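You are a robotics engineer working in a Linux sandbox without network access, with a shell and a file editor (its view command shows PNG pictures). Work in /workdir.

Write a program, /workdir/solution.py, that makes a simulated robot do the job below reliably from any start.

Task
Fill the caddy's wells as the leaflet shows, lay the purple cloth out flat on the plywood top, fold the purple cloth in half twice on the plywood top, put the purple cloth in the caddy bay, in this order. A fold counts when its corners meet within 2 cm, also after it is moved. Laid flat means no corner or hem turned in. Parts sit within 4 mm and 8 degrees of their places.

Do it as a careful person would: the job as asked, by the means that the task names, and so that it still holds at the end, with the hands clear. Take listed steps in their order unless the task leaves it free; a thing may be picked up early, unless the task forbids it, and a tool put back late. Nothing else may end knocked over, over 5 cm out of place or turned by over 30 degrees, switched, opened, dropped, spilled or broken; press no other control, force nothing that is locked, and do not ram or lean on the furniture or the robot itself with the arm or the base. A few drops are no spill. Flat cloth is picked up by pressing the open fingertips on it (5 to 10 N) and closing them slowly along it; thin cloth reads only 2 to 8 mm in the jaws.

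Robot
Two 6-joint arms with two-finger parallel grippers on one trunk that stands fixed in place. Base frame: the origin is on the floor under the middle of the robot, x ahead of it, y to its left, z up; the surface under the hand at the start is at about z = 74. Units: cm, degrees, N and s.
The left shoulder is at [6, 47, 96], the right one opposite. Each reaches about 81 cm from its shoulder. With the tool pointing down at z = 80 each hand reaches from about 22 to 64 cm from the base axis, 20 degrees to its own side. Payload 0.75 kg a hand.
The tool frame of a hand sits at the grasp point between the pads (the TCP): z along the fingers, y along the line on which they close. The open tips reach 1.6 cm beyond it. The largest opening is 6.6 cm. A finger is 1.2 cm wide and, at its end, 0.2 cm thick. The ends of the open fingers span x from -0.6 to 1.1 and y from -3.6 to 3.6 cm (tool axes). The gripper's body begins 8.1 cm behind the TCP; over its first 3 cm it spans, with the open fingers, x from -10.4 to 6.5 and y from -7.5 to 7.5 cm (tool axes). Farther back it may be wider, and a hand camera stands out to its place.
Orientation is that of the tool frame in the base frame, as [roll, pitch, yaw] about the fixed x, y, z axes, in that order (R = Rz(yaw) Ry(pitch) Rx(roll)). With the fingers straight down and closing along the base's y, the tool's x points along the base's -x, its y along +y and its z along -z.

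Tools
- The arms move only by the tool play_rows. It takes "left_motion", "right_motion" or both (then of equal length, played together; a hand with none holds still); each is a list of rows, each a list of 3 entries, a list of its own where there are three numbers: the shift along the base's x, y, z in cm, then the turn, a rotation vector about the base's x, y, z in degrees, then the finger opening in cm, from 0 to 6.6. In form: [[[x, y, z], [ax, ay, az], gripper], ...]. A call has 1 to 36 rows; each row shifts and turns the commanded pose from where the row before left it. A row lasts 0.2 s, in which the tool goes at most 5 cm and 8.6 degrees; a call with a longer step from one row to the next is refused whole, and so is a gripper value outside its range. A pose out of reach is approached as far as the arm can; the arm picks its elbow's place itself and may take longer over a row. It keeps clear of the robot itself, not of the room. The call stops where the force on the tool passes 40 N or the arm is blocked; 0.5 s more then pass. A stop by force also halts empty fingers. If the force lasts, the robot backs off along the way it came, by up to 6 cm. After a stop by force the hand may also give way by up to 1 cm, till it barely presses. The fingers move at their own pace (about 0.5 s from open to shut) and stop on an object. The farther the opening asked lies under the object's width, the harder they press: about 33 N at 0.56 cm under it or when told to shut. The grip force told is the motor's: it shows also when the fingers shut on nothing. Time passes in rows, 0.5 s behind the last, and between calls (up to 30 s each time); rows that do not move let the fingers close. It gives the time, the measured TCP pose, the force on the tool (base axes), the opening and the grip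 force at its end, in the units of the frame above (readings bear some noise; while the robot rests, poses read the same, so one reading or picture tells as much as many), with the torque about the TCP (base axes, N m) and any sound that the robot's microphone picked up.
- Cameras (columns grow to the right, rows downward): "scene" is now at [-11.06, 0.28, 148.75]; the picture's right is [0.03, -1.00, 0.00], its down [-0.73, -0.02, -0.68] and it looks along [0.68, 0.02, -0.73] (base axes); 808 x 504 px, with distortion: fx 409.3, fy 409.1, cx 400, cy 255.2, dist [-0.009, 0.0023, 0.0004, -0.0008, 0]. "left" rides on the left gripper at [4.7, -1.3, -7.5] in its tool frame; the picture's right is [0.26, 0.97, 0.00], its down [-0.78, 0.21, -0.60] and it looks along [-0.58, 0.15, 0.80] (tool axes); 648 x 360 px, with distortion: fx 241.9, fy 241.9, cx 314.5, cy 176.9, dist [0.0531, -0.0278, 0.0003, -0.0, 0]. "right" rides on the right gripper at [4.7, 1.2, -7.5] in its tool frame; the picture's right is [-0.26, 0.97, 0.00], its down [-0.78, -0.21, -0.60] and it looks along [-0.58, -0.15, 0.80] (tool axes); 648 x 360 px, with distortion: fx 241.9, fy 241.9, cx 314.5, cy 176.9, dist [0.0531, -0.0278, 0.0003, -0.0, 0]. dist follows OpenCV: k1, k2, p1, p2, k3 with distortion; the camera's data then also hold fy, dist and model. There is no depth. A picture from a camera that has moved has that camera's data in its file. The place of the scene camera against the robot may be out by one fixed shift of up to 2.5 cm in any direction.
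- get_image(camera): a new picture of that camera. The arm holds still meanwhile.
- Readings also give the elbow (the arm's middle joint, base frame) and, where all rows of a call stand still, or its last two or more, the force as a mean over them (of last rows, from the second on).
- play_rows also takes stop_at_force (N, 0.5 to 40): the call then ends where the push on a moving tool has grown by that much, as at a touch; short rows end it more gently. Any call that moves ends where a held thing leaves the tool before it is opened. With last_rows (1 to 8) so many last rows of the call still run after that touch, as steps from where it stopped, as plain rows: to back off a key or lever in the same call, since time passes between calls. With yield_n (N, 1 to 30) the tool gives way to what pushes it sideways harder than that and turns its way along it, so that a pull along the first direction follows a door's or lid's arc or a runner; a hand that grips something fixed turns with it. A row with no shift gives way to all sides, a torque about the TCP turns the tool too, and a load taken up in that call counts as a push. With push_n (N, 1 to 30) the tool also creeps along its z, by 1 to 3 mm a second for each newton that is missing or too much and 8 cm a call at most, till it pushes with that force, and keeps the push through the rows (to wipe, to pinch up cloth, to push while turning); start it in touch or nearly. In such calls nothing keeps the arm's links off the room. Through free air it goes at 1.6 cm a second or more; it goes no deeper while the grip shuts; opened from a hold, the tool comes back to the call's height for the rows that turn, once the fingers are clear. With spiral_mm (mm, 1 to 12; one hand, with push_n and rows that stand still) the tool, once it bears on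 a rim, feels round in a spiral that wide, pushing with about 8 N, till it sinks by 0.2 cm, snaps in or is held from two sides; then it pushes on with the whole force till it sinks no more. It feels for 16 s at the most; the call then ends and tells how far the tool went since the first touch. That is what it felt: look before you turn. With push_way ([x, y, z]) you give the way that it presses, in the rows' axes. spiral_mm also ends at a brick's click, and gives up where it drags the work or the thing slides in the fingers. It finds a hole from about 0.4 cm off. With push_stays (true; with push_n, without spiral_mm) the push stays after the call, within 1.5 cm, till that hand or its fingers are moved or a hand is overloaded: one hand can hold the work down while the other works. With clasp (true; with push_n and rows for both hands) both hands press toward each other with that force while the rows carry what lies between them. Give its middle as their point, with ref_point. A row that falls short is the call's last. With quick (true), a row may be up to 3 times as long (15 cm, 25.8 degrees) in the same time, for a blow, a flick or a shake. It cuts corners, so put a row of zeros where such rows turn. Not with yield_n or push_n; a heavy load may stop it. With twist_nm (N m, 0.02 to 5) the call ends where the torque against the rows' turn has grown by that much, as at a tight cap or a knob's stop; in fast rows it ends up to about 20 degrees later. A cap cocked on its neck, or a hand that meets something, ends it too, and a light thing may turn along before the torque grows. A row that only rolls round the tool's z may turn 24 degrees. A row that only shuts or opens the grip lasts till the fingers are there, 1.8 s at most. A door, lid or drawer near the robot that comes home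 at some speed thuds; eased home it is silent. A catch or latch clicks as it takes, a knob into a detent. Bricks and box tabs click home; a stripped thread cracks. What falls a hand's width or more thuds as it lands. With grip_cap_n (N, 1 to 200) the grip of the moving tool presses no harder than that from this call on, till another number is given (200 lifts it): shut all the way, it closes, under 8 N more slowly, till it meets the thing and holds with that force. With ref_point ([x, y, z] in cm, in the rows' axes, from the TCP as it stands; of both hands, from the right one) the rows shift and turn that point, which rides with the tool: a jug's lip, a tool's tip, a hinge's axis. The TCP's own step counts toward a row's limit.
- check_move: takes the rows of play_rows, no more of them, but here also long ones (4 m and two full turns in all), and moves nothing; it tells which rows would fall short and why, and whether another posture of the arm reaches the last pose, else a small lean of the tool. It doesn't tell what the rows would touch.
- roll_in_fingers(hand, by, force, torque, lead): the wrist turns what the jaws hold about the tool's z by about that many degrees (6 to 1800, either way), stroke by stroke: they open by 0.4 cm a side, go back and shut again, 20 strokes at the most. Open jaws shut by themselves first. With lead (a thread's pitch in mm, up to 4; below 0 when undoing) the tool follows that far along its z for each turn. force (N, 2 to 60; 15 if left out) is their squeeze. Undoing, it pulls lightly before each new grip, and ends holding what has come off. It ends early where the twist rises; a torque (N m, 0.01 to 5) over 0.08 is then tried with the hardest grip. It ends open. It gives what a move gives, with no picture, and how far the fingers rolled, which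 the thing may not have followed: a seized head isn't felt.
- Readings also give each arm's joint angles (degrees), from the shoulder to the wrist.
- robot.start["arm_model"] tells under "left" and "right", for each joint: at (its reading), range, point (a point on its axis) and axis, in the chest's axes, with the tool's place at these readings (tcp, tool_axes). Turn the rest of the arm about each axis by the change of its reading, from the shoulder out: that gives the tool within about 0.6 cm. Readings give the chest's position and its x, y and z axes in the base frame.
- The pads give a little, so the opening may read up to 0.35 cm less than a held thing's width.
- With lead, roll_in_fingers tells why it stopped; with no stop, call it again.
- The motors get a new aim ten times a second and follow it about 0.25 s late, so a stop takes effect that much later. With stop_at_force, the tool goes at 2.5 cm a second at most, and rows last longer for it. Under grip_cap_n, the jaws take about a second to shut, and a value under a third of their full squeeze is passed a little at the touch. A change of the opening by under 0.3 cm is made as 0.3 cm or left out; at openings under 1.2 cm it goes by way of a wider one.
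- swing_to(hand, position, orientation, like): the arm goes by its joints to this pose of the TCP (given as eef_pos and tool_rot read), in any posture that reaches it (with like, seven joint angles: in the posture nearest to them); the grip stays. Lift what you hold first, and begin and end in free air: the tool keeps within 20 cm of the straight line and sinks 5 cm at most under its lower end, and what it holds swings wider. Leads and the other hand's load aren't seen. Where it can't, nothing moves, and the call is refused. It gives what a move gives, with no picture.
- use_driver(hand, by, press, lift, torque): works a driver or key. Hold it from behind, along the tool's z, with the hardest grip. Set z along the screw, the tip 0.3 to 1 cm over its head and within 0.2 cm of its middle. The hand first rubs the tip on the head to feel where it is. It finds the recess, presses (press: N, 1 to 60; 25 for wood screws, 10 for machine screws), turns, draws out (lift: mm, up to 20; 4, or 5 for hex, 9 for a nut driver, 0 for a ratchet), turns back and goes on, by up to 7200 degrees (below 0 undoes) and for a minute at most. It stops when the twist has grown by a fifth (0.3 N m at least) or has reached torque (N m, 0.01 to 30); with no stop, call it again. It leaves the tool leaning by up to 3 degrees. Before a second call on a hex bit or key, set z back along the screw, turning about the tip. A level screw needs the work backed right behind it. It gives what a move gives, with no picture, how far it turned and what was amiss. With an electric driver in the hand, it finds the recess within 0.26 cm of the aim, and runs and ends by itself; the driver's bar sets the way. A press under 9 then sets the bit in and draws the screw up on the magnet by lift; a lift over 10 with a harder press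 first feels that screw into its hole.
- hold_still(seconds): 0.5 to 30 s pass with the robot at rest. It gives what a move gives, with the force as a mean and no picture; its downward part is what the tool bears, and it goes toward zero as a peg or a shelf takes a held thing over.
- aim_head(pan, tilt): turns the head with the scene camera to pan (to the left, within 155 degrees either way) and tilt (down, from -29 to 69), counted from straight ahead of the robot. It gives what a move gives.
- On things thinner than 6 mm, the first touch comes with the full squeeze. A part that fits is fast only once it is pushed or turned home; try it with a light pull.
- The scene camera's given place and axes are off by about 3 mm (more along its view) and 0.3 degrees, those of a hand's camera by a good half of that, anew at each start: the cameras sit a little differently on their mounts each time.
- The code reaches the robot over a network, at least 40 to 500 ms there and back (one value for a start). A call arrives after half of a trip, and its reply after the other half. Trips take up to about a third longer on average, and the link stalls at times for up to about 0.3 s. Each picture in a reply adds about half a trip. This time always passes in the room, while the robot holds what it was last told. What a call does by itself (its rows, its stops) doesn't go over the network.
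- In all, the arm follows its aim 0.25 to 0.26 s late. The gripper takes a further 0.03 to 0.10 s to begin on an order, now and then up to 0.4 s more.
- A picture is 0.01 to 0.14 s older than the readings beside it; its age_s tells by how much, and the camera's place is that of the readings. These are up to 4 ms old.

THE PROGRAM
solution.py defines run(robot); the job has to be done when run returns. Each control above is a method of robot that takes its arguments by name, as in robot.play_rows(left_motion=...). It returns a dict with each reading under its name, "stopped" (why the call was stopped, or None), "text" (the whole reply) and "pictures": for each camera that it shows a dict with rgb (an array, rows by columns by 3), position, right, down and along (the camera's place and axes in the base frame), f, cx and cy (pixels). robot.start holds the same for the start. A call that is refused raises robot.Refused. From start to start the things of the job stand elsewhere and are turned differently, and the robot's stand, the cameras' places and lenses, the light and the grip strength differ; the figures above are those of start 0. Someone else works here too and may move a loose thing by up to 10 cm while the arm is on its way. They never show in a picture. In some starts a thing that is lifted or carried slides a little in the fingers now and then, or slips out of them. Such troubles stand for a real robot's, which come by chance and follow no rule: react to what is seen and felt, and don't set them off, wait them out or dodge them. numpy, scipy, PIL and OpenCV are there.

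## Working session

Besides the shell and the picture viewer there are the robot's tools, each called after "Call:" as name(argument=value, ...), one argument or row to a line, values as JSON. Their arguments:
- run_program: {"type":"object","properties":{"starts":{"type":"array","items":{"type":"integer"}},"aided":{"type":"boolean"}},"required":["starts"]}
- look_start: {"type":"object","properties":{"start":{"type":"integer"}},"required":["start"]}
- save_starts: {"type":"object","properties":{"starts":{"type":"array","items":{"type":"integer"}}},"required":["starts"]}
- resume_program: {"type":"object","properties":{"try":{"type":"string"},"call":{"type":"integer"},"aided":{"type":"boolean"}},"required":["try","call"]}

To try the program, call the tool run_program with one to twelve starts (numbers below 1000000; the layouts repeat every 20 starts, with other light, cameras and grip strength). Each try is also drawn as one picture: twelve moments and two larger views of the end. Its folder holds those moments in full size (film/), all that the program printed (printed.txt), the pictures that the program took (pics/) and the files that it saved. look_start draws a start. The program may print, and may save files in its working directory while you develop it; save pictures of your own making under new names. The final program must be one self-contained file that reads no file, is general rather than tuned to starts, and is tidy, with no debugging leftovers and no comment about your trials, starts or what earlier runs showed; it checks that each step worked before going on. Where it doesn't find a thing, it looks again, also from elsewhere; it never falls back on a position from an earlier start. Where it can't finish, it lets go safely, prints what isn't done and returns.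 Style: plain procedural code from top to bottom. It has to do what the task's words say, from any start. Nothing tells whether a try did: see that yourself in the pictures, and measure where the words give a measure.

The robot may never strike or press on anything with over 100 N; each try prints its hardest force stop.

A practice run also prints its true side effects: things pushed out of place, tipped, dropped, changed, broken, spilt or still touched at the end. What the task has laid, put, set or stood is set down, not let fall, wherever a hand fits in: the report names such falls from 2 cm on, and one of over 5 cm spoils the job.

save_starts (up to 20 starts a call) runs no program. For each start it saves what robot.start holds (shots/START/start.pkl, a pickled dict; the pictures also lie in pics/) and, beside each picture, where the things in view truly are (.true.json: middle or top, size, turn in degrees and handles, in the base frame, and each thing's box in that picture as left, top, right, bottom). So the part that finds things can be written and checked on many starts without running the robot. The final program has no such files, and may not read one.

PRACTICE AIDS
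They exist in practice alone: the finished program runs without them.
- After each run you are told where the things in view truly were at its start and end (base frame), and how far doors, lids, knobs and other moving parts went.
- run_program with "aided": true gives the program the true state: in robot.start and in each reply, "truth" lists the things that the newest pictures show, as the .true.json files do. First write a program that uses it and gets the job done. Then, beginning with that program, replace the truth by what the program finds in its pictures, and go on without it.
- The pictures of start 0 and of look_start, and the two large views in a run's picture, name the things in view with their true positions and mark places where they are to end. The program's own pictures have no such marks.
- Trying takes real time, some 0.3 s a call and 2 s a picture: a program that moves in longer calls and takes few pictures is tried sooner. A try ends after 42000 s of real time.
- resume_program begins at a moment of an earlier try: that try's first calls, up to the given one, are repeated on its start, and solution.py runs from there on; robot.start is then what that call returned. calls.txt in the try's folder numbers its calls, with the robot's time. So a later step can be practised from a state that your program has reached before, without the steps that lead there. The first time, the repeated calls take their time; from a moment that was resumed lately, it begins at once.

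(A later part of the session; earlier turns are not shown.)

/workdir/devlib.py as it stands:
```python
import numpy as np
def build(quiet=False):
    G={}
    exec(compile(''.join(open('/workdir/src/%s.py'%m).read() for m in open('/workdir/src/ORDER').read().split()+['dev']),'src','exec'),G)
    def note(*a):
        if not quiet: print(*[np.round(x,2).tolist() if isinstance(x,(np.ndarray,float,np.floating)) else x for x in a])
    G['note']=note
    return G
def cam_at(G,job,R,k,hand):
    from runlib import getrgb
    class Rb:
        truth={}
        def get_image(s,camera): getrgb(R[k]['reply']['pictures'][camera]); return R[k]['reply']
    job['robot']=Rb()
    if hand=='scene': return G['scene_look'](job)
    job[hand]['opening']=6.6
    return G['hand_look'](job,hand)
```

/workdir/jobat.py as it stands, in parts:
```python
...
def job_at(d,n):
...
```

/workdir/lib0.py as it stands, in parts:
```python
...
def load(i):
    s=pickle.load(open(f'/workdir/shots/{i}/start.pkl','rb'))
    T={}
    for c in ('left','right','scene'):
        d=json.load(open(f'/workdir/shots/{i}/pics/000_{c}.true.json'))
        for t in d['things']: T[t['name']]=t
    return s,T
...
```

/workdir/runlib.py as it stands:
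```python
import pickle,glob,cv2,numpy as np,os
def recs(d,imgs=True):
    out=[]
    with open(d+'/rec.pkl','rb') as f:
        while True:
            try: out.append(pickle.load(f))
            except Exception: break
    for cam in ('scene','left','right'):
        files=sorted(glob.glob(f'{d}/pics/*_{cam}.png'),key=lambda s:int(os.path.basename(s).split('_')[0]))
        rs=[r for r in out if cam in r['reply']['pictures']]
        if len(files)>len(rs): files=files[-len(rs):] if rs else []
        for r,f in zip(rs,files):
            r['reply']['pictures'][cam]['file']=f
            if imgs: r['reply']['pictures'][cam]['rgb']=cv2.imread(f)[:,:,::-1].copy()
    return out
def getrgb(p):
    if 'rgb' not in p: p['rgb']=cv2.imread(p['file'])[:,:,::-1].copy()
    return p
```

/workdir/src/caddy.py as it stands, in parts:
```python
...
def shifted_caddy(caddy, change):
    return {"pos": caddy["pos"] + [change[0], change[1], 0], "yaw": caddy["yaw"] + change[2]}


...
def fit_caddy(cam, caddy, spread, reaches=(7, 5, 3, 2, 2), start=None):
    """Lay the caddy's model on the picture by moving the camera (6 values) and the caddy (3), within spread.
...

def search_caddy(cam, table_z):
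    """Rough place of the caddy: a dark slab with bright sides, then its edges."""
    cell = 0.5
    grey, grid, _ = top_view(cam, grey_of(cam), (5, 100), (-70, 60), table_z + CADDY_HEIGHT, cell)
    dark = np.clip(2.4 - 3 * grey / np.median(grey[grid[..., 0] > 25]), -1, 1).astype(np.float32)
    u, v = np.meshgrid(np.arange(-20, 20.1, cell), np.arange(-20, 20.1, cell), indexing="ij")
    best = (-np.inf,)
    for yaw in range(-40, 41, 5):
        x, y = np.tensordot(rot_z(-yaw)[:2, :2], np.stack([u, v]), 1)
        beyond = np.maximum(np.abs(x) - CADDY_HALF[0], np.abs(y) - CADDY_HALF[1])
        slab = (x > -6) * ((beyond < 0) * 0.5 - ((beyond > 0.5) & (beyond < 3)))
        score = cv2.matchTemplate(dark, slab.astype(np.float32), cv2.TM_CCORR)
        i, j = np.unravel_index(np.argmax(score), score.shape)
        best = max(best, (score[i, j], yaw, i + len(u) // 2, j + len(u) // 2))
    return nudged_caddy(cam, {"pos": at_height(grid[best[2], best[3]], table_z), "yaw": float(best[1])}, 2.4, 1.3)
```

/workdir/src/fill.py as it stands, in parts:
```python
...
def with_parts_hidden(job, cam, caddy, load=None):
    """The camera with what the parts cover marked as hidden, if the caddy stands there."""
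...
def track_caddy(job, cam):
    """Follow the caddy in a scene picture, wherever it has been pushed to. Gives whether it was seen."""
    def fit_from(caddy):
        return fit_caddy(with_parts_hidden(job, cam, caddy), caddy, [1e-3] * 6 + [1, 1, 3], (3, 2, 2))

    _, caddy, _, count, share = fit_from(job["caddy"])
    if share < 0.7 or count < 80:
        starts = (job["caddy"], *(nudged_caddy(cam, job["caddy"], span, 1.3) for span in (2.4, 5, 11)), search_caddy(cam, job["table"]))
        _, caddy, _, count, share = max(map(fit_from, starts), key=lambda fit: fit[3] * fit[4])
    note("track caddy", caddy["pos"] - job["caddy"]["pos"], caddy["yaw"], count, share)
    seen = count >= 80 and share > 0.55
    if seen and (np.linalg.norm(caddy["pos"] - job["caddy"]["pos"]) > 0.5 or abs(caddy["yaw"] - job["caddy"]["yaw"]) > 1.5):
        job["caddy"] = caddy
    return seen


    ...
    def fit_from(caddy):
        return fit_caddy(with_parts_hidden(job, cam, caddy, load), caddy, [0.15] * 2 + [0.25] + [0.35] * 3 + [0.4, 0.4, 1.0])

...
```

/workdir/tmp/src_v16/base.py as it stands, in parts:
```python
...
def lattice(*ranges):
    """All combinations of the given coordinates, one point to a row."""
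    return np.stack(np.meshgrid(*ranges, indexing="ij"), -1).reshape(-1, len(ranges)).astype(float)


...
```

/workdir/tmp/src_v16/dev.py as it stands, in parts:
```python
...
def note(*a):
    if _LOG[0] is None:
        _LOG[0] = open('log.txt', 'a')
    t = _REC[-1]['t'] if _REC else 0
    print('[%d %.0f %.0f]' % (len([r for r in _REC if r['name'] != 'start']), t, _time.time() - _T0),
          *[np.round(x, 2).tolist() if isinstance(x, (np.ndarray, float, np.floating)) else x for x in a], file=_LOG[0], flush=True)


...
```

```bash
cd /workdir && cat > t92.py <<'E'
import sys,time,pickle,os,numpy as np
from runlib import *
import devlib,jobat
G=devlib.build()
def job_of(d,n):
    f='/workdir/tmp/job_%s_%d.pkl'%(d,n)
    if not os.path.exists(f):
        job,truth,call=jobat.job_at(d,n);pickle.dump(job,open(f,'wb'))
    return pickle.load(open(f,'rb'))
if __name__=='__main__':
  d='044_start141';R=recs('runs/'+d,False)
  job=job_of(d,190); c0=job['caddy']; print(c0)
  for k in (510,695):
    job['caddy']=c0
    cam=devlib.cam_at(G,job,R,k,'scene'); t=time.time(); print(G['track_caddy'](job,cam),job['caddy'],time.time()-t)
  rng=np.random.default_rng(0)
  for i in range(8):
    a=rng.uniform(0,6.3);r=rng.uniform(2,10)
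    job['caddy']=G['shifted_caddy'](c0,(r*np.cos(a),r*np.sin(a),rng.uniform(-15,15)))
    cam=devlib.cam_at(G,job,R,344,'scene'); print(G['track_caddy'](job,cam),job['caddy']['pos']-c0['pos'])
E
time python3 t92.py
```

```text
{'pos': array([ 51.78090609, -10.53531516,  74.        ]), 'yaw': np.float64(-0.680171722304369)}
track caddy [1.17, -2.4, 0.0] 9.26 79 0.59
False {'pos': array([ 51.78090609, -10.53531516,  74.        ]), 'yaw': np.float64(-0.680171722304369)} 1.6204826831817627
track caddy [1.16, -2.37, 0.0] 9.39 79 0.59
False {'pos': array([ 51.78090609, -10.53531516,  74.        ]), 'yaw': np.float64(-0.680171722304369)} 1.712249755859375
track caddy [-9.56, 3.26, 0.0] -0.35 61 0.48
False [-2.67735237 -3.18169623  0.        ]
track caddy [2.41, -1.0, 0.0] -0.59 60 0.51
False [8.46009238 0.88409693 0.        ]
track caddy [-6.15, 5.0, 0.0] -0.35 61 0.48
False [-6.09199011 -4.92850092  0.        ]
track caddy [-20.12, 3.34, 0.0] -0.35 61 0.48
False [ 7.87929519 -3.25937271  0.        ]
track caddy [-13.68, 1.83, 0.0] -0.35 61 0.48
False [ 1.44280335 -1.75078506  0.        ]
track caddy [-16.23, -7.89, 0.0] -0.35 61 0.48
False [3.98675791 7.96319467 0.        ]
track caddy [1.68, -3.79, 0.0] 0.38 72 0.53
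False [-1.67949357  5.11271157  0.        ]
track caddy [-17.46, -5.12, 0.0] -0.35 61 0.48
False [5.22039218 5.19525375 0.        ]
real	0m49.962s
user	0m46.015s
sys	0m2.471s
```

```bash
cd /workdir && cp tmp/src_v16/caddy.py src/caddy.py && cp tmp/src_v16/fill.py src/fill.py && python3 - <<'E'
p='/workdir/src/caddy.py'; s=open(p).read()
s=s.replace('''def search_caddy(cam, table_z):
    """Rough place of the caddy: a dark slab with bright sides, then its edges."""''','''def search_caddy(cam, table_z, stretch=(-6, 20)):
    """Rough place of the caddy: along this stretch of it a dark slab with bright sides, then its edges."""''')
s=s.replace('slab = (x > -6) * (','slab = (x > stretch[0]) * (x < stretch[1]) * (')
open(p,'w').write(s)
E
grep -n "search_caddy" src/*.py; grep -n "^CADDY_HALF\|^BAY_END\|CADDY_HALF,.*=" src/*.py; cat > t93.py <<'E'
from t92 import *
import glob
for d in sorted(glob.glob('runs/044_*')):
    R=recs(d,False)
    ks=[k for k,r in enumerate(R) if 'scene' in r['reply']['pictures'] and r['name']=='get_image']
    L=open(d+'/log.txt').read().split('\n'); n=[int(l[1:].split()[0]) for l in L if '] SEE' in l][0]
    ks=[k for k in ks if k>=n-2]
    out=[]
    for k in (ks[0],ks[len(ks)//2],ks[-4]):
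        cam=G['camera_of'](getrgb(R[k]['reply']['pictures']['scene']))
        T=[t for r in R[:k+1] for t in r['reply'].get('truth') or [] if t['name']=='care kit caddy'][-1]
        for st in ((-20,3),(-13,4)):
            c=G['search_caddy'](cam,74,st)
            out.append('%5.1f %5.1f %4.0f'%(*(c['pos'][:2]-T['centre'][:2]),c['yaw']-T['yaw']-90))
    print(d[-3:],' | '.join(out))
E
time python3 t93.py
```

```text
src/caddy.py:145:def search_caddy(cam, table_z, stretch=(-6, 20)):
src/calib.py:15:        fitted, caddy, _, count, share = fit_caddy(cam, search_caddy(cam, job["table"]),
src/fill.py:50:        starts = (job["caddy"], nudged_caddy(cam, job["caddy"], 2.4, 1.3), search_caddy(cam, job["table"]))
src/caddy.py:5:CADDY_HALF, CADDY_HEIGHT, BAY_END, BAY_FLOOR, WALL = (16.6, 10.4), 3.0, 3.4, 0.4, 0.6
140   1.9  -0.2    6 |  -2.8  -1.7   -3 |   1.9  -0.2    6 |   1.7   0.8    1 |   1.9  -0.2    6 |  -2.8  -1.7   -3
141   0.8   1.7    2 |  -3.2  -1.0   -4 |   0.4   0.1    3 |  -0.6   0.0    6 |   0.4   0.1    3 |  -1.1   0.0    8
142   1.1  -1.1    4 |   1.3  -4.4    1 |   1.1  -1.1    4 |   1.2  -4.4    1 |   1.1  -1.1    4 |   1.2  -4.4    1
143   0.8  -2.2   -7 |   0.7  -2.2   -7 |   0.5  -0.5   14 |   0.8  -2.2   -7 |   0.8  -2.2   -7 |   0.8  -2.2   -7
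144   1.3   0.2    1 |  -3.3  -0.3    5 |   1.3   0.2    1 |  -3.0  -0.3    5 |   1.3   0.2    1 |  -3.3  -0.3    5
145   1.6  -0.7   14 |   3.1   0.6    1 |   1.6  -0.7   14 |   3.1   0.6    1 |   1.6  -0.7   14 |   3.1   0.6    1
146   0.5   1.0    1 |  -5.3  -0.3   -1 |   0.5   1.3    1 |  -5.3  -0.6   -3 |   0.5   1.3    1 |  -5.0  -0.3   -1
147   1.0   1.9   14 |   2.5   2.5    5 |   1.0   1.9   14 |   2.5   2.5    5 |   1.0   1.9   14 |   2.5   2.5    5
148   2.3   1.8    9 |  -1.4   0.0   -1 |   2.3   1.5    9 |  -1.4   0.0   -1 |   2.3   1.5    9 |  -1.4   0.0   -1
149   1.9  -2.4   -1 |   0.4   1.0   11 |   1.9  -2.4   -1 |   0.4   1.0   11 |   1.9  -2.4   -1 |  -3.8   0.3   -1
150   0.5   2.4    7 |  -5.3   0.8   -3 |   0.5   2.4    7 |  -5.0   1.1   -1 |   0.5   2.4    7 |  -5.0   0.8   -1
151   2.9   1.6    9 |  -1.1  -0.2   -1 |   2.6   1.3    5 |  -1.1  -0.2   -1 |   2.9   1.6    9 |  -1.1  -0.2   -1
real	0m10.979s
user	0m9.964s
sys	0m0.368s
```

```bash
cd /workdir && python3 - <<'E'
p='/workdir/src/fill.py'; s=open(p).read()
old=s[s.index('    def fit_from(caddy):\n        return fit_caddy(with_parts_hidden(job, cam, caddy), caddy, [1e-3]'):s.index('    note("track caddy"')]
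new='''    def fit_from(caddy, reaches=(3, 2, 2)):
        return fit_caddy(with_parts_hidden(job, cam, caddy), caddy, [1e-3] * 6 + [1, 1, 3], reaches)

    _, caddy, _, count, share = fit_from(job["caddy"])
    if share < 0.8 or count < 80:
        rough = [job["caddy"]] + [search_caddy(cam, job["table"], stretch) for stretch in ((-6, 20), (-20, 3))]
        starts = [shifted_caddy(caddy, change) for caddy in rough for change in lattice((-1.5, 1.5), (-1.5, 1.5), (-8, 0, 8))]
        fits = [fit_from(fit_from(start, (6, 5, 4, 3))[1]) for start in starts] + [fit_from(job["caddy"])]
        _, caddy, _, count, share = max(fits, key=lambda fit: fit[3] * fit[4])
'''
s=s.replace(old,new); open(p,'w').write(s)
E
cat > t93.py <<'E'
from t92 import *
import glob
d='044_start141';R=recs('runs/'+d,False)
job=job_of(d,190); c0=job['caddy']
for k in (510,695):
    job['caddy']=c0
    cam=devlib.cam_at(G,job,R,k,'scene'); t=time.time(); print(G['track_caddy'](job,cam),job['caddy'],time.time()-t)
rng=np.random.default_rng(0)
for d in ('044_start141','044_start145','044_start147','044_start143'):
  R=recs('runs/'+d,False)
  L=open('runs/'+d+'/log.txt').read().split('\n'); n=[int(l[1:].split()[0]) for l in L if '] SEE' in l][0]
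  job=job_of(d,190 if d[-3:]=='141' else n); c0=job['caddy']
  for i in range(2):
    a=rng.uniform(0,6.3);r=rng.uniform(2,10)
    job['caddy']=G['shifted_caddy'](c0,(r*np.cos(a),r*np.sin(a),rng.uniform(-15,15)))
    k=n
    while 'scene' not in R[k]['reply']['pictures']: k-=1
    cam=devlib.cam_at(G,job,R,k,'scene'); print(G['track_caddy'](job,cam),job['caddy']['pos']-c0['pos'],job['caddy']['yaw']-c0['yaw'])
E
time python3 t93.py
```

```text
track caddy [1.3, -2.59, 0.0] 7.87 110 0.83
True {'pos': array([ 53.08559119, -13.12799818,  74.        ]), 'yaw': np.float64(7.8743756852509925)} 2.504256010055542
track caddy [1.31, -2.59, 0.0] 7.86 111 0.84
True {'pos': array([ 53.09538805, -13.12784268,  74.        ]), 'yaw': np.float64(7.8590948047677065)} 2.553659200668335
track caddy [2.69, 3.17, 0.0] -0.45 116 0.97
True [ 0.01377144 -0.01529792  0.        ] 0.22969999971499266
track caddy [-8.45, -0.9, 0.0] -0.45 116 0.97
True [ 0.01377144 -0.01529792  0.        ] 0.22969999971499266
track caddy [6.05, 4.93, 0.0] -0.28 96 0.7
True [-0.04060186  0.00346644  0.        ] 0.0321542356787321
track caddy [-7.92, 3.26, 0.0] -0.28 96 0.7
True [-0.04060186  0.00346644  0.        ] 0.0321542356787321
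track caddy [-1.55, 1.77, 0.0] -0.05 102 0.74
True [-0.10408078  0.01477425  0.        ] 0.044972297047156766
track caddy [-4.09, -7.95, 0.0] -0.05 102 0.74
True [-0.10219707  0.01451104  0.        ] 0.0465354676811654
track caddy [3.92, -5.07, 0.0] -0.7 100 0.72
True [2.2430973  0.03841052 0.        ] -0.07615321914069806
track caddy [-2.98, -5.16, 0.0] -0.7 100 0.72
True [2.2430973  0.03841052 0.        ] -0.07615321914069806
real	2m34.886s
user	2m25.007s
sys	0m2.072s
```

```bash
cd /workdir && grep -h "track caddy" runs/044_start14[357]/log.txt runs/041_*/log.txt | awk '{print $(NF-1),$NF}' | sort | uniq -c | sort -k3 | head -20; python3 - <<'E'
p='/workdir/src/fill.py'; s=open(p).read()
old=s[s.index('    if share < 0.8 or count < 80:\n        rough'):s.index('    note("track caddy"')]
new='''    if share < 0.65 or count < 80:
        rough = [job["caddy"]] + [search_caddy(cam, job["table"], stretch) for stretch in ((-6, 20), (-20, 3))]
        starts = [shifted_caddy(place, change) for place in rough for change in lattice((-1.5, 1.5), (-1.5, 1.5), (-8, 0, 8))]
        best = max((fit_from(fit_from(start, (6, 5, 4, 3))[1]) for start in starts), key=lambda fit: fit[3] * fit[4])
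        if best[3] * best[4] > 1.2 * count * share:
            _, caddy, _, count, share = best
'''
s=s.replace(old,new); open(p,'w').write(s)
E
sed -n 43,62p src/fill.py
```

```text
      1 87 0.6
      1 94 0.64
      1 123 0.66
      1 91 0.66
      1 94 0.69
      1 95 0.69
      1 100 0.71
      1 97 0.71
      1 99 0.71
      1 96 0.72
      1 97 0.72
      1 100 0.73
      1 138 0.73
      1 103 0.75
      1 104 0.75
      1 106 0.75
      1 139 0.75
      1 107 0.76
      1 140 0.77
      1 302 0.77
def track_caddy(job, cam):
    """Follow the caddy in a scene picture, wherever it has been pushed to. Gives whether it was seen."""
    def fit_from(caddy, reaches=(3, 2, 2)):
        return fit_caddy(with_parts_hidden(job, cam, caddy), caddy, [1e-3] * 6 + [1, 1, 3], reaches)

    _, caddy, _, count, share = fit_from(job["caddy"])
    if share < 0.65 or count < 80:
        rough = [job["caddy"]] + [search_caddy(cam, job["table"], stretch) for stretch in ((-6, 20), (-20, 3))]
        starts = [shifted_caddy(place, change) for place in rough for change in lattice((-1.5, 1.5), (-1.5, 1.5), (-8, 0, 8))]
        best = max((fit_from(fit_from(start, (6, 5, 4, 3))[1]) for start in starts), key=lambda fit: fit[3] * fit[4])
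        if best[3] * best[4] > 1.2 * count * share:
            _, caddy, _, count, share = best
    note("track caddy", caddy["pos"] - job["caddy"]["pos"], caddy["yaw"], count, share)
    seen = count >= 80 and share > 0.55
    if seen and (np.linalg.norm(caddy["pos"] - job["caddy"]["pos"]) > 0.5 or abs(caddy["yaw"] - job["caddy"]["yaw"]) > 1.5):
        job["caddy"] = caddy
    return seen


def sight_caddy(job, cam, load=None):
```

```bash
cd /workdir; cat t87.py; python3 t87.py $(cd runs; ls -d 044_*) 2>&1 | cut -c1-220
```

```text
# per corner: pinch history, defect at flat, place in fold 1, curl while hanging, laid offset
import re,ast,glob,sys,numpy as np
from t71 import arr,defects
rows=[]
for d in sorted(sum([glob.glob('runs/%s_start*'%r) for r in sys.argv[1:]],[])):
    try: L=open(d+'/log.txt').read().split('\n')
    except: continue
    c=None;P={k:[] for k in 'ABCD'};info={}
    for l in L:
        if ' SEE ' in l and '[[' in l: c=arr(l)
        elif ' gathered ' in l and c is not None and l.count('(')==1 and 'FLAPS' not in l and not info:
            g=ast.literal_eval(l[l.index('[('):])[0];dd=np.linalg.norm(c[:,:2]-g[0][:2],axis=1);k=dd.argmin()
            if g[1]>.05:P['ABCD'[k]].append('%.1f/%.2f'%(dd[k],g[1]))
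        elif 'GAPS flat' in l:
            c=arr(l);e=defects(c);m=c.mean(0)
            info={k:dict(e=e[i],z=c[i,2]-74.1,pos=('far ' if c[i,0]>m[0] else 'near')+('L' if c[i,1]>m[1] else 'R')) for i,k in enumerate('ABCD')}
        elif info and 'FLAPS' in l and any(t in l for t in ('tent 1','hang 1','laid 1')):
            tag=l.split()[4];tip=ast.literal_eval(re.search(r'tip (\[.*?\])',l).group(1))
            for k,v in re.findall(r'([ABCD])(\[.*?\])',l):
                v=np.array(ast.literal_eval(v));v[2]-=tip[2]-74.1;info[k][tag]=v
        elif 'GAPS fold1' in l and info:
            g=sorted(ast.literal_eval(re.search(r'fold1 (\[.*?\])',l).group(1)))
            c=arr(l)
            for i,k in enumerate('ABCD'):
                I=info[k]
                if 'hang' in I and 'tent' in I and 'laid' in I:
                    s=1 if I['pos'][-1]=='L' else -1
                    gap=np.sort(np.linalg.norm(c-c[i],axis=1))[1]
                    rows.append((len(P[k]),d[5:].replace('_start',':'),k,I['pos'],'e %.1f z %.1f'%(I['e'],I['z']),'hang short %4.1f in %4.1f'%(np.linalg.norm(I['tent'])-np.linalg.norm(I['hang']),s*(I['tent'][1]-I['hang'][1])),
                      'laid short %4.1f in %4.1f'%(np.linalg.norm(I['tent'])-np.linalg.norm(I['laid']),s*(I['tent'][1]-I['laid'][1])),'gap %.1f'%gap,' '.join(P[k])))
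            break
for r in sorted(rows,key=lambda r:(min(r[0],2),r[2] in 'BD')): print(*r)
```

```bash
cd /workdir && python3 t87.py 044 041 2>&1 | cut -c1-220 | grep -E "^[123]"; for s in 140 145 149; do echo; grep -E "GAPS|FAULT|corner |true" runs/044_start$s/log.txt | cut -c1-200 | sed -e 's/\[\[.*//' ; done
```

```text
1 041:103 A far L e 0.9 z 1.4 hang short -0.7 in  0.9 laid short -0.2 in  0.9 gap 1.1 0.8/0.26
1 041:103 C nearR e 0.1 z 0.0 hang short -1.2 in  2.8 laid short -0.7 in  0.4 gap 1.0 2.4/0.90
1 041:107 A nearL e 0.3 z 0.0 hang short -0.9 in  0.3 laid short -0.3 in -0.1 gap 0.7 5.9/0.84
1 044:142 A far L e 0.2 z 0.6 hang short -0.1 in  0.2 laid short -0.2 in  0.1 gap 0.7 2.8/0.26
1 041:107 B nearR e 0.3 z 0.2 hang short  0.1 in  0.8 laid short  0.9 in -0.6 gap 2.3 2.7/0.24
1 041:109 D far R e 0.3 z 0.1 hang short -0.5 in  0.5 laid short -0.3 in -0.2 gap 0.7 2.6/0.18
1 041:113 B nearL e 0.2 z 0.0 hang short -0.7 in  0.6 laid short  0.1 in  0.3 gap 0.5 2.8/0.23
1 041:113 D far R e 0.1 z 0.3 hang short  0.1 in  0.7 laid short -0.2 in -0.1 gap 0.5 2.6/0.25
1 041:115 B far R e 1.7 z 0.0 hang short -0.2 in  1.4 laid short -0.9 in  0.9 gap 0.5 3.8/0.22
1 041:116 B nearR e 0.3 z 0.0 hang short -0.6 in  2.6 laid short -0.2 in  0.3 gap 0.5 2.4/0.24
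1 041:116 D far L e 0.2 z 0.1 hang short -0.6 in  0.0 laid short -0.4 in  0.4 gap 0.6 4.7/0.27
1 041:119 D nearR e 0.3 z 0.0 hang short  0.2 in  0.5 laid short -0.1 in  0.5 gap 0.5 1.6/0.75
1 044:140 D far R e 0.1 z 0.0 hang short -0.1 in  0.3 laid short -0.3 in -0.7 gap 0.3 2.6/0.22
1 044:141 B far R e 0.2 z 0.0 hang short  0.7 in -0.3 laid short  0.0 in -0.2 gap 0.3 3.1/0.27
1 044:142 B nearL e 0.3 z 0.0 hang short  0.0 in  0.4 laid short  0.7 in  0.0 gap 0.7 2.3/0.26
1 044:142 D far R e 1.1 z 1.0 hang short  0.2 in  1.5 laid short -0.2 in -0.0 gap 1.3 1.0/0.83
1 044:143 B far L e 0.4 z 0.0 hang short -0.7 in  1.8 laid short -0.3 in  0.3 gap 0.4 3.2/0.42
1 044:143 D nearR e 0.8 z 0.0 hang short  0.4 in  1.5 laid short  1.0 in  0.6 gap 1.2 1.5/0.86
1 044:144 D far L e 0.1 z 0.0 hang short -0.5 in -0.4 laid short -0.2 in -0.1 gap 0.7 2.7/0.26
1 044:145 B nearR e 1.1 z 0.0 hang short  0.9 in  1.0 laid short  2.3 in -0.1 gap 2.5 3.1/0.23
1 044:145 D far L e 0.2 z 0.2 hang short -0.4 in  0.5 laid short -0.3 in  0.3 gap 0.5 3.2/0.32
1 044:146 B far R e 0.3 z 0.0 hang short -0.3 in  0.3 laid short -0.4 in  0.1 gap 0.3 2.5/0.28
1 044:146 D nearL e 0.8 z 0.2 hang short -0.3 in  0.0 laid short  0.6 in -0.4 gap 0.7 4.2/0.39
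1 044:147 D far R e 1.4 z 0.2 hang short  0.7 in  0.1 laid short -0.0 in  0.2 gap 0.5 3.8/0.88
1 044:148 B far L e 0.3 z 0.0 hang short -0.2 in  0.2 laid short -0.1 in  0.2 gap 0.8 2.2/0.22
1 044:148 D nearR e 0.9 z 0.0 hang short -1.0 in  1.2 laid short  0.2 in  0.2 gap 0.4 2.8/1.09
1 044:149 D far R e 0.6 z 0.4 hang short -0.6 in  0.8 laid short -0.1 in  0.1 gap 0.8 2.8/0.20
1 044:150 D far R e 0.3 z 0.1 hang short  0.1 in  0.5 laid short -0.1 in -0.4 gap 0.3 2.3/0.26
2 041:107 C far R e 0.3 z 0.4 hang short  0.1 in -0.1 laid short -0.2 in -0.0 gap 2.3 2.9/0.24 3.0/0.24
2 041:101 B far L e 1.1 z 0.0 hang short -0.6 in  0.4 laid short -0.3 in -0.1 gap 0.7 3.2/0.51 4.6/0.39
3 041:101 D nearR e 0.2 z 0.0 hang short -1.0 in  0.9 laid short -0.7 in  0.5 gap 0.4 5.1/0.78 6.6/0.39 3.4/0.23
3 041:103 B nearL e 0.6 z 0.0 hang short -0.2 in -0.5 laid short  0.9 in -0.6 gap 1.1 3.2/1.06 1.5/0.19 1.6/0.38
3 041:103 D far R e 0.6 z 0.1 hang short  0.7 in  1.2 laid short  0.3 in -0.7 gap 1.0 1.4/0.80 0.9/0.83 2.4/0.22
2 041:107 D far L e 1.0 z 0.0 hang short  0.1 in  0.0 laid short -0.1 in  0.1 gap 0.7 3.5/0.24 2.7/0.20
2 041:115 D nearL e 0.4 z 0.0 hang short  0.0 in  2.2 laid short  1.6 in  1.5 gap 2.2 1.7/0.39 2.5/0.27
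2 044:141 D nearL e 1.8 z 1.0 hang short -0.6 in  0.3 laid short -0.1 in -1.1 gap 0.9 5.8/0.85 2.2/0.18

[46 82 78] entry [0.14, -0.19, 1.12] [-0.39, -0.03, -0.36] true ([0.09, -0.12, 2.8], 2, 0, 'caddy', [41.0, -10.0], -90.0)
[47 84 80] in by 0.8? 0.1 [1.3, 0.6, 3.7] true ([0.09, 0.08, 1.1], 1, 0, 'caddy', [41.0, -10.0], -90.0)
[48 86 82] down? 0.68 [9.4, 7.6, 8.7] true ([0.19, 0.08, -0.0], 0, 0, 'caddy', [41.1, -9.9], -90.0)
[51 90 85] seated? tin 103 0.92 true ([0.19, 0.08, -0.0], 0, 0, 'caddy', [41.1, -9.9], -90.0)
[65 113 113] entry [0.03, 0.23, 1.12] [0.24, 0.01, -0.48] true ([-0.01, 0.31, 3.7], 0, 0, 'caddy', [41.1, -9.9], -90.0)
[66 115 115] in by 0.8? 0.0 [2.1, 1.5, 3.6] true ([0.09, 0.01, 1.8], 0, 0, 'caddy', [41.1, -9.9], -90.0)
[67 117 116] down? -0.07 [2.0, 2.1, 2.9] true ([0.09, 0.01, 0.1], 0, 0, 'caddy', [41.1, -9.9], -90.0)
[70 120 120] seated? blue 95 0.83 true ([0.09, -0.09, 0.0], 0, 0, 'caddy', [41.1, -9.9], -90.0)
[82 139 142] entry [0.07, 0.23, 1.19] [-0.04, -0.45, 0.2] true ([-0.0, 0.13, 4.0], 1, -1, 'caddy', [41.1, -9.9], -90.0)
[83 142 144] in by 0.8? 0.39 [-1.2, -0.3, 8.8] true ([0.1, -0.07, 2.5], 0, -1, 'caddy', [41.1, -9.9], -90.0)
[84 143 146] in by 1.3? 0.64 [-0.9, 0.1, 12.9] true ([0.1, 0.13, 2.4], 3, -1, 'caddy', [41.2, -9.9], -90.0)
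[87 146 150] entry [-0.07, 0.07, 1.09] [0.02, 0.23, 0.14] true ([-0.2, 0.03, 3.8], 3, -1, 'caddy', [41.2, -9.9], -90.0)
[88 149 153] in by 0.8? 0.46 [-0.6, 0.5, 10.0] true ([-0.0, 0.03, 2.5], 3, -1, 'caddy', [41.2, -9.9], -90.0)
[89 150 154] in by 1.3? 0.75 [0.8, 2.1, 11.7] true ([0.1, 0.13, 2.5], 5, -1, 'caddy', [41.2, -9.9], -90.0)
[92 153 159] entry [0.01, -0.48, 0.84] [-6.51, 0.04, -0.13] true ([-0.1, -0.17, 3.6], 6, -1, 'caddy', [41.2, -9.9], -90.0)
[95 157 163] entry [0.01, -0.11, 0.96] [0.08, 0.11, 0.19] true ([-0.1, -0.37, 3.7], 0, 0, 'caddy', [41.2, -9.9], -90.0)
[96 159 165] in by 0.8? 0.4 [-1.3, 0.5, 8.9] true ([-0.0, -0.07, 2.5], 0, 0, 'caddy', [41.2, -9.9], -90.0)
[97 160 166] in by 1.3? 0.69 [-0.2, 1.0, 10.6] true ([0.1, 0.03, 2.5], 1, -1, 'caddy', [41.2, -9.9], -90.0)
[100 163 171] entry [0.04, -0.08, 1.22] [-1.05, 0.11, -0.04] true ([-0.1, 0.13, 4.0], 2, -1, 'caddy', [41.2, -9.9], -90.0)
[101 166 174] in by 0.8? 0.41 [-1.5, -1.0, 8.8] true ([-0.0, 0.23, 2.5], 0, 0, 'caddy', [41.2, -9.9], -90.0)
[102 168 175] in by 1.3? 0.76 [-1.6, -2.9, 13.2] true ([0.2, 0.23, 2.5], 1, -1, 'caddy', [41.2, -9.9], -90.0)
[105 171 179] entry [0.1, -0.05, 0.88] [-0.05, -0.01, 0.2] true ([-0.2, -0.07, 3.7], 0, 0, 'caddy', [41.2, -9.9], -90.0)
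[106 173 180] in by 0.8? 0.1 [3.4, 2.1, 4.1] true ([-0.2, 0.03, 2.2], 0, 0, 'caddy', [41.2, -9.9], -90.0)
[107 175 183] down? 0.2 [3.0, 1.1, 3.5] true ([-0.1, 0.03, 0.5], 0, -1, 'caddy', [41.1, -9.9], -90.0)
[110 178 187] seated? green 79 0.99 true ([-0.1, 0.03, 0.0], 0, 0, 'caddy', [41.1, -9.9], -90.0)
[122 200 207] entry [-0.02, -0.17, 0.85] [0.05, -0.13, -0.55] true ([0.09, -0.21, 3.3], 0, 0, 'caddy', [41.1, -9.9], -90.0)
[123 202 209] in by 0.8? -0.12 [-10.8, -13.1, 0.3] true ([-0.01, -0.01, 1.6], 1, 0, 'caddy', [41.1, -9.9], -90.0)
[124 204 211] down? 0.33 [2.4, 2.6, 3.4] true ([0.09, 0.09, 0.3], 0, 0, 'caddy', [41.1, -9.9], -90.0)
[127 207 214] seated? red 75 0.82 true ([0.09, 0.09, -0.0], 0, 0, 'caddy', [41.1, -9.9], -90.0)
[139 228 236] entry [0.04, -0.46, 1.25] [-0.32, -0.32, -0.56] true ([0.09, -0.29, 3.7], 0, 0, 'caddy', [41.1, -9.9], -90.0)
[142 231 239] entry [0.01, 0.21, 1.04] [0.06, 0.04, -0.02] true ([0.09, 0.31, 3.5], 0, 0, 'caddy', [41.1, -9.9], -90.0)
[143 233 241] in by 0.8? -0.03 [1.0, 3.8, 3.9] true ([0.09, -0.09, 1.7], 0, 0, 'caddy', [41.1, -9.9], -90.0)
[144 235 243] down? 0.05 [2.5, 3.3, 4.0] true ([0.09, 0.01, 0.0], 0, 0, 'caddy', [41.1, -9.9], -90.0)
[147 238 247] seated? teal 87 0.96 true ([0.09, 0.11, 0.0], 0, 0, 'caddy', [41.1, -9.9], -90.0)
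[159 256 263] entry [0.07, 0.04, 1.23] [-0.14, -0.28, -0.17] true ([0.09, 0.04, 3.8], 1, 0, 'caddy', [41.1, -9.9], -90.0)
[160 259 264] in by 0.8? 0.08 [1.5, 1.2, 4.3] true ([-0.01, 0.04, 1.9], 0, 0, 'caddy', [41.1, -9.9], -90.0)
[161 261 266] down? 0.03 [0.9, 2.0, 4.3] true ([0.09, 0.04, 0.1], 0, 0, 'caddy', [41.1, -9.9], -90.0)
[164 264 269] seated? white 36 1.0 true ([0.09, 0.04, -0.0], 0, 0, 'caddy', [41.1, -9.9], -90.0)
[176 284 289] entry [-0.18, 0.49, 1.13] [0.08, -0.06, 0.14] true ([-0.11, 0.53, 3.6], 0, 0, 'caddy', [41.1, -9.9], -90.0)
[179 287 292] entry [0.02, -0.11, 0.82] [-0.08, 0.05, 0.22] true ([0.09, -0.07, 3.4], 0, 0, 'caddy', [41.1, -9.9], -90.0)
[180 289 294] in by 0.8? 0.1 [2.6, 1.7, 3.4] true ([0.09, 0.13, 1.9], 0, 0, 'caddy', [41.1, -9.9], -90.0)
[181 291 296] down? 0.21 [2.5, 1.4, 5.2] true ([0.09, 0.13, 0.2], 0, 0, 'caddy', [41.1, -9.9], -90.0)
[184 294 299] seated? orange 52 0.95 true ([0.09, 0.13, -0.0], 0, 0, 'caddy', [41.1, -9.9], -90.0)
[230 410 457] corner [25.48, 31.96] -45.91 short 1.17 view -75.0 True
[230 410 457]    true B off 1.81 high 0.0 [1.48, -1.04]
[230 410 457] FAULT 133.0 []
[238 429 479] corner [43.71, 61.82] -74.01 short 1.43 view 165.0 True
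[238 429 479]    true B off 2.25 high 0.0 [0.44, -2.2]
[252 452 517] CURLING outer [44.07, 0.57, -0.78] force [8.4, 8.0, 2.0] corner [-2.02, 0.45, -4.4] edge err -0.25
[254 455 523] CURLING outer [44.02, 0.33, -1.82] force [7.6, 9.3, 5.1] corner [-2.66, 0.35, -2.8] edge err -0.25
[269 489 557] corner [31.67, 36.39] -62.77 short 0.44 view -30.0 True
[269 489 557]    true B off 0.27 high 0.0 [-0.01, -0.27]
[271 491 559] corner [59.95, 28.35] -151.68 short 0.15 view 90.0 True
[271 491 559]    true A off 0.20 high 0.0 [-0.19, 0.07]
[273 495 562] corner [23.5, 7.76] 29.64 short 0.41 view -90.0 True
[273 495 562]    true C off 0.09 high 0.0 [0.06, 0.06]
[273 495 562] FAULT None [np.float64(119.0), np.float64(29.0), np.float64(209.0)]
[279 507 578] FAULT None [np.float64(128.0), np.float64(38.0), np.float64(218.0)]
[279 507 578] GAPS flat [29.4, 29.4, 29.6, 29.1, 41.7, 41.4] 
[298 554 666] GAPS fold1 [1.9, 0.3, 29.7, 28.2, 29.7, 28.2] 
[307 576 716] GAPS shoved [1.8, 0.4, 29.6, 28.4, 29.8, 28.2] 
[313 590 736] GAPS shoved [1.9, 0.4, 29.7, 28.2, 29.7, 28.2] 
[320 604 761] GAPS shoved [2.2, 0.4, 29.6, 28.2, 29.7, 28.1] 
[340 632 824] GAPS fold2 [2.1, 0.3, 0.7, 2.0, 0.7, 2.1] 
[347 649 878] GAPS turned [2.2, 0.3, 0.7, 2.1, 0.7, 2.3] 
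[354 665 924] GAPS turned [2.3, 0.3, 0.6, 2.2, 0.7, 2.4] 
[361 681 961] GAPS shoved [2.3, 0.2, 1.2, 2.4, 1.3, 2.5] 
[385 716 1056] GAPS bay [2.3, 0.3, 0.6, 2.3, 0.6, 2.5] 
[387 723 1060] GAPS end [2.3, 0.3, 0.6, 2.3, 0.6, 2.5] 

[60 116 111] entry [0.01, 0.18, 1.1] [0.08, -0.04, -0.38] true ([-0.01, 0.18, 3.7], 0, 0, 'caddy', [36.0, -5.0], -90.0)
[61 119 112] in by 0.8? -0.04 [0.4, 1.7, 4.1] true ([-0.01, 0.08, 1.8], 0, 0, 'caddy', [36.0, -5.0], -90.0)
[62 121 114] down? -0.08 [0.6, 0.9, 5.1] true ([-0.01, -0.02, -0.0], 0, 0, 'caddy', [36.0, -5.0], -90.0)
[65 124 118] seated? tin 104 0.95 true ([0.09, 0.08, -0.0], 0, 0, 'caddy', [36.0, -5.0], -90.0)
[77 144 141] entry [-0.03, 0.09, 0.67] [0.09, -0.61, 0.04] true ([-0.11, 0.11, 3.2], 1, 0, 'caddy', [36.0, -5.0], -90.0)
[78 146 143] in by 0.8? -0.08 [-5.0, -4.0, 3.1] true ([-0.01, 0.01, 1.8], 0, 0, 'caddy', [36.0, -5.0], -90.0)
[79 148 144] down? 0.02 [0.4, 1.2, 3.5] true ([0.09, 0.11, 0.2], 0, 0, 'caddy', [36.0, -5.0], -90.0)
[82 151 147] seated? blue 99 0.86 true ([0.09, 0.11, 0.0], 0, 0, 'caddy', [36.0, -5.0], -90.0)
[94 170 168] entry [-0.07, -0.0, 1.33] [-0.33, -0.04, -0.09] true ([-0.2, 0.03, 4.1], 1, -1, 'caddy', [36.0, -5.0], -90.0)
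[95 172 170] in by 0.8? -0.07 [0.9, 0.5, 3.9] true ([0.0, 0.03, 2.0], 1, -1, 'caddy', [36.0, -5.0], -90.0)
[96 174 172] down? -0.02 [0.6, 1.2, 3.4] true ([-0.1, -0.07, 0.3], 1, -1, 'caddy', [36.0, -5.0], -90.0)
[99 178 175] seated? green 89 1.0 true ([0.0, -0.07, 0.0], 0, -1, 'caddy', [36.0, -5.0], -90.0)
[129 237 232] entry [0.1, 0.07, 1.02] [-0.03, 0.19, -0.19] true ([0.09, 0.09, 3.3], 1, 0, 'caddy', [36.0, -5.0], -90.0)
[130 239 234] in by 0.8? 0.84 [0.5, 3.0, 11.0] true ([-0.01, 0.09, 2.4], 2, 1, 'caddy', [36.0, -4.9], -90.0)
[133 242 238] entry [0.09, -0.08, 0.96] [0.02, -1.37, -0.16] true ([-0.01, -0.21, 3.4], 2, 0, 'caddy', [36.0, -4.9], -90.0)
[134 245 240] in by 0.8? -0.01 [-0.7, 1.6, 3.3] true ([0.09, -0.11, 1.7], 1, 0, 'caddy', [36.0, -4.9], -90.0)
[135 247 242] down? 0.08 [1.0, 3.1, 4.8] true ([0.09, -0.01, -0.0], 1, 0, 'caddy', [36.0, -4.9], -90.0)
[138 251 245] seated? red 70 0.77 true ([0.09, -0.01, -0.0], 0, 0, 'caddy', [36.0, -4.9], -90.0)
[150 272 266] entry [-0.28, -0.17, 0.72] [-0.2, 0.16, -0.63] true ([-0.21, -0.19, 3.2], 0, 0, 'caddy', [36.0, -4.9], -90.0)
[151 274 269] in by 0.8? 0.81 [-0.7, -0.5, 10.1] true ([0.49, 0.11, 2.6], 1, 0, 'caddy', [36.0, -4.9], -90.0)
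[154 277 272] entry [0.39, -0.03, 1.1] [0.14, -0.6, 0.23] true ([0.39, 0.01, 3.6], 1, 0, 'caddy', [36.0, -4.9], -90.0)
[157 280 276] entry [-0.22, -0.03, 1.02] [0.01, 0.34, 0.11] true ([-0.11, 0.01, 3.5], 0, 0, 'caddy', [36.0, -4.9], -90.0)
[158 283 278] in by 0.8? -0.03 [-5.0, -5.9, 1.8] true ([0.09, 0.01, 1.8], 1, 0, 'caddy', [36.0, -4.9], -90.0)
[159 285 280] down? 0.14 [0.1, 1.1, 3.6] true ([0.09, 0.11, 0.2], 1, 0, 'caddy', [36.1, -4.9], -90.0)
[162 288 285] seated? teal 85 0.93 true ([0.09, 0.11, 0.0], 0, 0, 'caddy', [36.1, -4.9], -90.0)
[176 311 306] entry [0.33, -0.13, 0.97] [0.07, -0.34, -0.34] true ([0.19, -0.16, 3.4], 1, 0, 'caddy', [36.1, -4.9], -90.0)
[179 314 309] entry [-0.07, -0.06, 0.93] [0.13, 0.13, -0.13] true ([-0.21, -0.06, 3.4], 0, 0, 'caddy', [36.1, -4.9], -90.0)
[180 316 310] in by 0.8? -0.02 [1.2, 0.8, 3.9] true ([-0.01, 0.04, 1.8], 0, 0, 'caddy', [36.1, -4.9], -90.0)
[181 318 312] down? -0.03 [0.4, -0.2, 7.2] true ([-0.11, 0.04, -0.0], 0, 0, 'caddy', [36.1, -4.9], -90.0)
[184 322 317] seated? white 36 1.0 true ([-0.11, 0.04, -0.0], 0, 0, 'caddy', [36.1, -4.8], -90.0)
[198 342 335] entry [0.27, -0.03, 1.06] [-0.09, 0.05, -0.44] true ([0.19, 0.03, 3.6], 1, 0, 'caddy', [36.1, -4.8], -90.0)
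[199 344 337] in by 0.8? -0.11 [1.1, 1.0, 3.8] true ([-0.11, 0.13, 1.7], 1, 0, 'caddy', [36.1, -4.8], -90.0)
[200 346 339] down? -0.11 [1.8, 1.3, 6.0] true ([-0.11, 0.13, -0.0], 1, 0, 'caddy', [36.1, -4.8], -90.0)
[203 350 344] seated? orange 54 0.98 true ([-0.11, 0.13, -0.0], 0, 0, 'caddy', [36.1, -4.8], -90.0)
[316 608 724] corner [37.05, 51.58] -66.17 short 0.19 view 15.0 True
[316 608 724]    true A off 0.54 high 0.8 [-0.45, 0.29]
[318 611 726] corner [63.7, 41.43] -154.43 short 1.0 view 90.0 True
[318 611 726]    true D off 0.60 high 1.3 [-0.2, -0.56]
[318 611 726] FAULT 23.0 [np.float64(113.0)]
[332 641 767] corner [48.61, 62.1] -105.32 short 0.1 view 165.0 True
[332 641 767]    true D off 0.98 high 0.9 [-0.31, -0.93]
[346 665 817] CURLING outer [48.76, 0.67, -0.66] force [11.1, 11.1, 1.8] corner [1.14, 1.42, -4.9] edge err 0.58
[348 668 826] CURLING outer [48.9, 0.43, -1.77] force [6.8, 7.4, 9.0] corner [1.0, 0.32, -1.5] edge err 0.58
[363 700 865] corner [47.13, 46.14] -112.03 short 0.38 view 60.0 True
[363 700 865]    true D off 0.44 high 0.5 [-0.43, -0.06]
[365 704 867] corner [58.82, 19.42] 158.87 short 0.16 view 90.0 True
[365 704 867]    true C off 0.13 high 0.0 [-0.12, -0.05]
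[367 708 870] corner [31.46, 7.48] 69.05 short 0.36 view 90.0 True
[367 708 870]    true B off 0.21 high 0.0 [-0.06, 0.2]
[367 708 870] FAULT None [np.float64(68.0), np.float64(338.0), np.float64(248.0)]
[375 728 891] corner [25.15, 42.65] -29.69 short 0.26 view -60.0 True
[375 728 891]    true A off 0.72 high 0.8 [0.05, 0.72]
[375 728 891] FAULT None [np.float64(57.0), np.float64(327.0), np.float64(237.0), np.float64(147.0)]
[381 743 912] FAULT None [np.float64(48.0), np.float64(138.0), np.float64(318.0), np.float64(228.0)]
[387 755 927] FAULT None [np.float64(134.0), np.float64(44.0), np.float64(224.0), np.float64(314.0)]
[387 755 927] GAPS flat [29.2, 29.1, 29.6, 28.4, 41.4, 40.8] 
[406 812 1051] GAPS fold1 [29.8, 29.5, 0.5, 2.5, 29.4, 29.9] 
[415 834 1097] GAPS shoved [29.7, 29.4, 0.6, 2.4, 29.2, 30.0] 
[435 866 1164] GAPS fold2 [1.7, 1.4, 1.0, 2.3, 1.6, 1.8] 
[442 883 1213] GAPS turned [1.7, 1.5, 1.1, 2.2, 1.6, 1.8] 
[449 899 1257] GAPS turned [1.8, 1.5, 1.4, 2.2, 1.8, 1.6] 
[456 914 1293] GAPS shoved [1.9, 1.5, 1.2, 2.3, 1.8, 1.7] 
[480 955 1394] GAPS bay [1.9, 0.9, 1.2, 2.1, 1.3, 1.3] 
[489 982 1424] GAPS bay [1.8, 0.9, 1.1, 2.1, 1.3, 1.3] 
[491 988 1428] GAPS end [1.8, 0.9, 1.1, 2.1, 1.3, 1.3] 

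[61 112 106] entry [-0.48, 0.07, 1.1] [-0.07, -0.29, -0.22] true ([-0.51, 0.08, 3.6], 1, 0, 'caddy', [46.0, -5.0], -90.0)
[64 115 110] entry [0.17, -0.11, 1.31] [0.27, -0.18, -0.06] true ([0.19, -0.12, 3.8], 0, 0, 'caddy', [46.0, -5.0], -90.0)
[65 118 112] in by 0.8? -0.25 [-13.2, -11.8, 3.7] true ([-0.11, -0.02, 1.6], 1, 0, 'caddy', [46.0, -5.0], -90.0)
[66 120 113] down? -0.0 [-15.7, -15.5, 7.0] true ([-0.01, -0.02, -0.0], 0, 0, 'caddy', [46.0, -5.0], -90.0)
[69 124 116] seated? tin 85 0.75 true ([-0.01, -0.02, -0.0], 0, 0, 'caddy', [46.0, -5.0], -90.0)
[81 141 135] entry [-0.01, -0.01, 1.39] [0.49, 0.06, -0.35] true ([-0.11, 0.01, 3.9], 0, 0, 'caddy', [46.0, -5.0], -90.0)
[82 144 137] in by 0.8? -0.08 [2.5, 1.7, 3.0] true ([-0.01, 0.01, 1.8], 1, 0, 'caddy', [46.0, -5.0], -90.0)
[83 146 139] down? -0.1 [0.9, 0.9, 3.7] true ([-0.11, 0.11, 0.0], 0, 0, 'caddy', [46.0, -5.0], -90.0)
[86 149 142] seated? blue 92 0.8 true ([-0.11, 0.11, 0.0], 0, 0, 'caddy', [46.0, -5.0], -90.0)
[100 175 165] entry [-0.3, -0.18, 0.64] [-0.32, -0.04, -0.04] true ([-0.3, -0.07, 3.3], 1, 0, 'caddy', [46.0, -5.0], -90.0)
[103 178 169] entry [0.32, 0.1, 1.39] [-0.16, -0.56, -0.12] true ([0.2, 0.13, 4.1], 1, -1, 'caddy', [46.0, -5.0], -90.0)
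[104 181 171] in by 0.8? -0.27 [-9.0, -3.0, 2.9] true ([-0.2, -0.07, 1.7], 1, 0, 'caddy', [46.0, -5.0], -90.0)
[105 183 173] down? 0.04 [-6.9, -2.8, 3.3] true ([0.0, 0.03, 0.3], 0, 0, 'caddy', [46.0, -5.0], -90.0)
[108 187 177] seated? green 86 0.97 true ([0.1, 0.03, 0.0], 0, 0, 'caddy', [46.0, -5.0], -90.0)
[123 221 210] entry [0.35, 0.08, 1.24] [0.61, -0.2, -0.51] true ([0.09, -0.11, 3.8], 0, 0, 'caddy', [46.0, -5.0], -90.0)
[126 225 213] entry [0.04, -0.22, 0.57] [-0.49, 0.05, -0.22] true ([-0.21, -0.31, 3.1], 1, 0, 'caddy', [46.0, -5.0], -90.0)
[127 227 215] in by 0.8? 0.12 [-2.6, -4.3, 2.5] true ([-0.11, -0.11, 2.0], 1, 0, 'caddy', [46.0, -5.0], -90.0)
[128 229 217] down? 0.39 [-1.0, -1.0, 2.8] true ([-0.01, -0.01, 0.5], 0, 0, 'caddy', [46.0, -5.0], -90.0)
[131 233 220] seated? red 67 0.75 true ([-0.01, -0.01, -0.0], 0, 0, 'caddy', [46.0, -5.0], -90.0)
[143 254 240] entry [0.12, -0.2, 0.9] [-0.17, 0.01, -0.45] true ([0.09, -0.19, 3.4], 1, 0, 'caddy', [46.0, -5.0], -90.0)
[144 256 241] in by 0.8? 0.06 [1.2, 0.8, 3.7] true ([-0.01, -0.09, 1.9], 0, 0, 'caddy', [46.0, -5.0], -90.0)
[145 258 243] down? -0.01 [-5.6, -4.4, 3.2] true ([-0.01, -0.09, 0.1], 1, 0, 'caddy', [46.0, -5.0], -90.0)
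[148 262 248] seated? teal 79 0.9 true ([-0.11, -0.09, 0.0], 0, 0, 'caddy', [46.0, -5.0], -90.0)
[160 281 264] entry [-0.08, -0.03, 0.9] [-0.17, 0.09, -0.63] true ([-0.11, -0.06, 3.5], 0, -1, 'caddy', [46.0, -5.0], -90.0)
[161 284 266] in by 0.8? 0.64 [0.7, 2.1, 11.4] true ([0.19, 0.14, 2.5], 1, 0, 'caddy', [46.0, -5.0], -90.0)
[164 287 270] entry [0.19, 0.13, 1.13] [0.05, -0.22, 0.12] true ([0.19, 0.14, 3.7], 1, 0, 'caddy', [46.0, -5.0], -90.0)
[165 289 271] in by 0.8? 0.09 [2.9, 2.7, 4.3] true ([-0.01, 0.04, 1.9], 0, 0, 'caddy', [46.0, -5.0], -90.0)
[166 291 273] down? 0.1 [2.9, 2.3, 4.0] true ([-0.01, 0.04, 0.2], 0, 0, 'caddy', [46.0, -5.0], -90.0)
[169 295 276] seated? white 36 1.0 true ([-0.01, -0.06, -0.0], 0, -1, 'caddy', [46.0, -5.0], -90.0)
[181 313 295] entry [-0.18, 0.07, 0.95] [-0.02, -0.14, 0.03] true ([-0.21, 0.13, 3.4], 0, 0, 'caddy', [46.0, -5.0], -90.0)
[182 315 297] in by 0.8? -0.02 [0.6, 0.7, 4.0] true ([0.09, 0.13, 1.7], 0, 0, 'caddy', [46.0, -5.0], -90.0)
[183 317 299] down? 0.11 [0.4, 0.5, 3.9] true ([0.09, 0.03, 0.1], 0, 0, 'caddy', [46.0, -5.0], -90.0)
[186 320 302] seated? orange 54 0.95 true ([0.09, 0.03, -0.0], 0, 0, 'caddy', [46.0, -5.0], -90.0)
[238 452 477] corner [67.34, 68.11] -128.26 short 0.45 view 90.0 True
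[238 452 477]    true A off 0.34 high 0.4 [-0.26, -0.22]
[240 455 479] corner [38.11, 64.08] -38.93 short 0.24 view -30.0 True
[240 455 479]    true B off 0.22 high 0.0 [0.06, 0.21]
[242 461 482] corner [69.74, 38.71] 140.9 short 0.12 view -90.0 True
[242 461 482]    true D off 0.52 high 0.3 [0.43, 0.28]
[244 464 484] corner [40.9, 35.05] 51.1 short 0.15 view 30.0 True
[244 464 484]    true C off 0.08 high 0.0 [0.07, 0.04]
[244 464 484] FAULT None [np.float64(51.0), np.float64(141.0), np.float64(321.0), np.float64(231.0)]
[250 480 503] FAULT None [np.float64(49.0), np.float64(139.0), np.float64(319.0), np.float64(229.0)]
[256 495 520] FAULT None [np.float64(46.0), np.float64(136.0), np.float64(316.0), np.float64(226.0)]
[256 495 521] GAPS flat [29.1, 29.4, 29.1, 29.6, 41.9, 41.0] 
[276 545 616] GAPS fold1 [0.8, 0.8, 29.6, 29.7, 30.0, 29.3] 
[285 567 655] GAPS shoved [1.0, 0.8, 29.5, 29.5, 29.9, 29.1] 
[305 595 718] GAPS fold2 [0.8, 0.5, 0.9, 0.6, 0.6, 0.9] 
[312 613 764] GAPS turned [1.3, 0.5, 0.7, 1.1, 0.5, 0.8] 
[319 628 815] GAPS turned [1.5, 0.6, 0.5, 1.5, 0.5, 1.1] 
[326 644 853] GAPS shoved [1.6, 0.9, 0.4, 2.0, 0.8, 1.3] 
[333 659 886] GAPS shoved [1.4, 1.0, 0.4, 2.0, 1.0, 1.1] 
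[358 696 978] GAPS bay [1.5, 0.4, 0.6, 2.2, 1.0, 2.0] 
[360 702 982] GAPS end [1.5, 0.4, 0.6, 2.2, 1.0, 2.0] 
```

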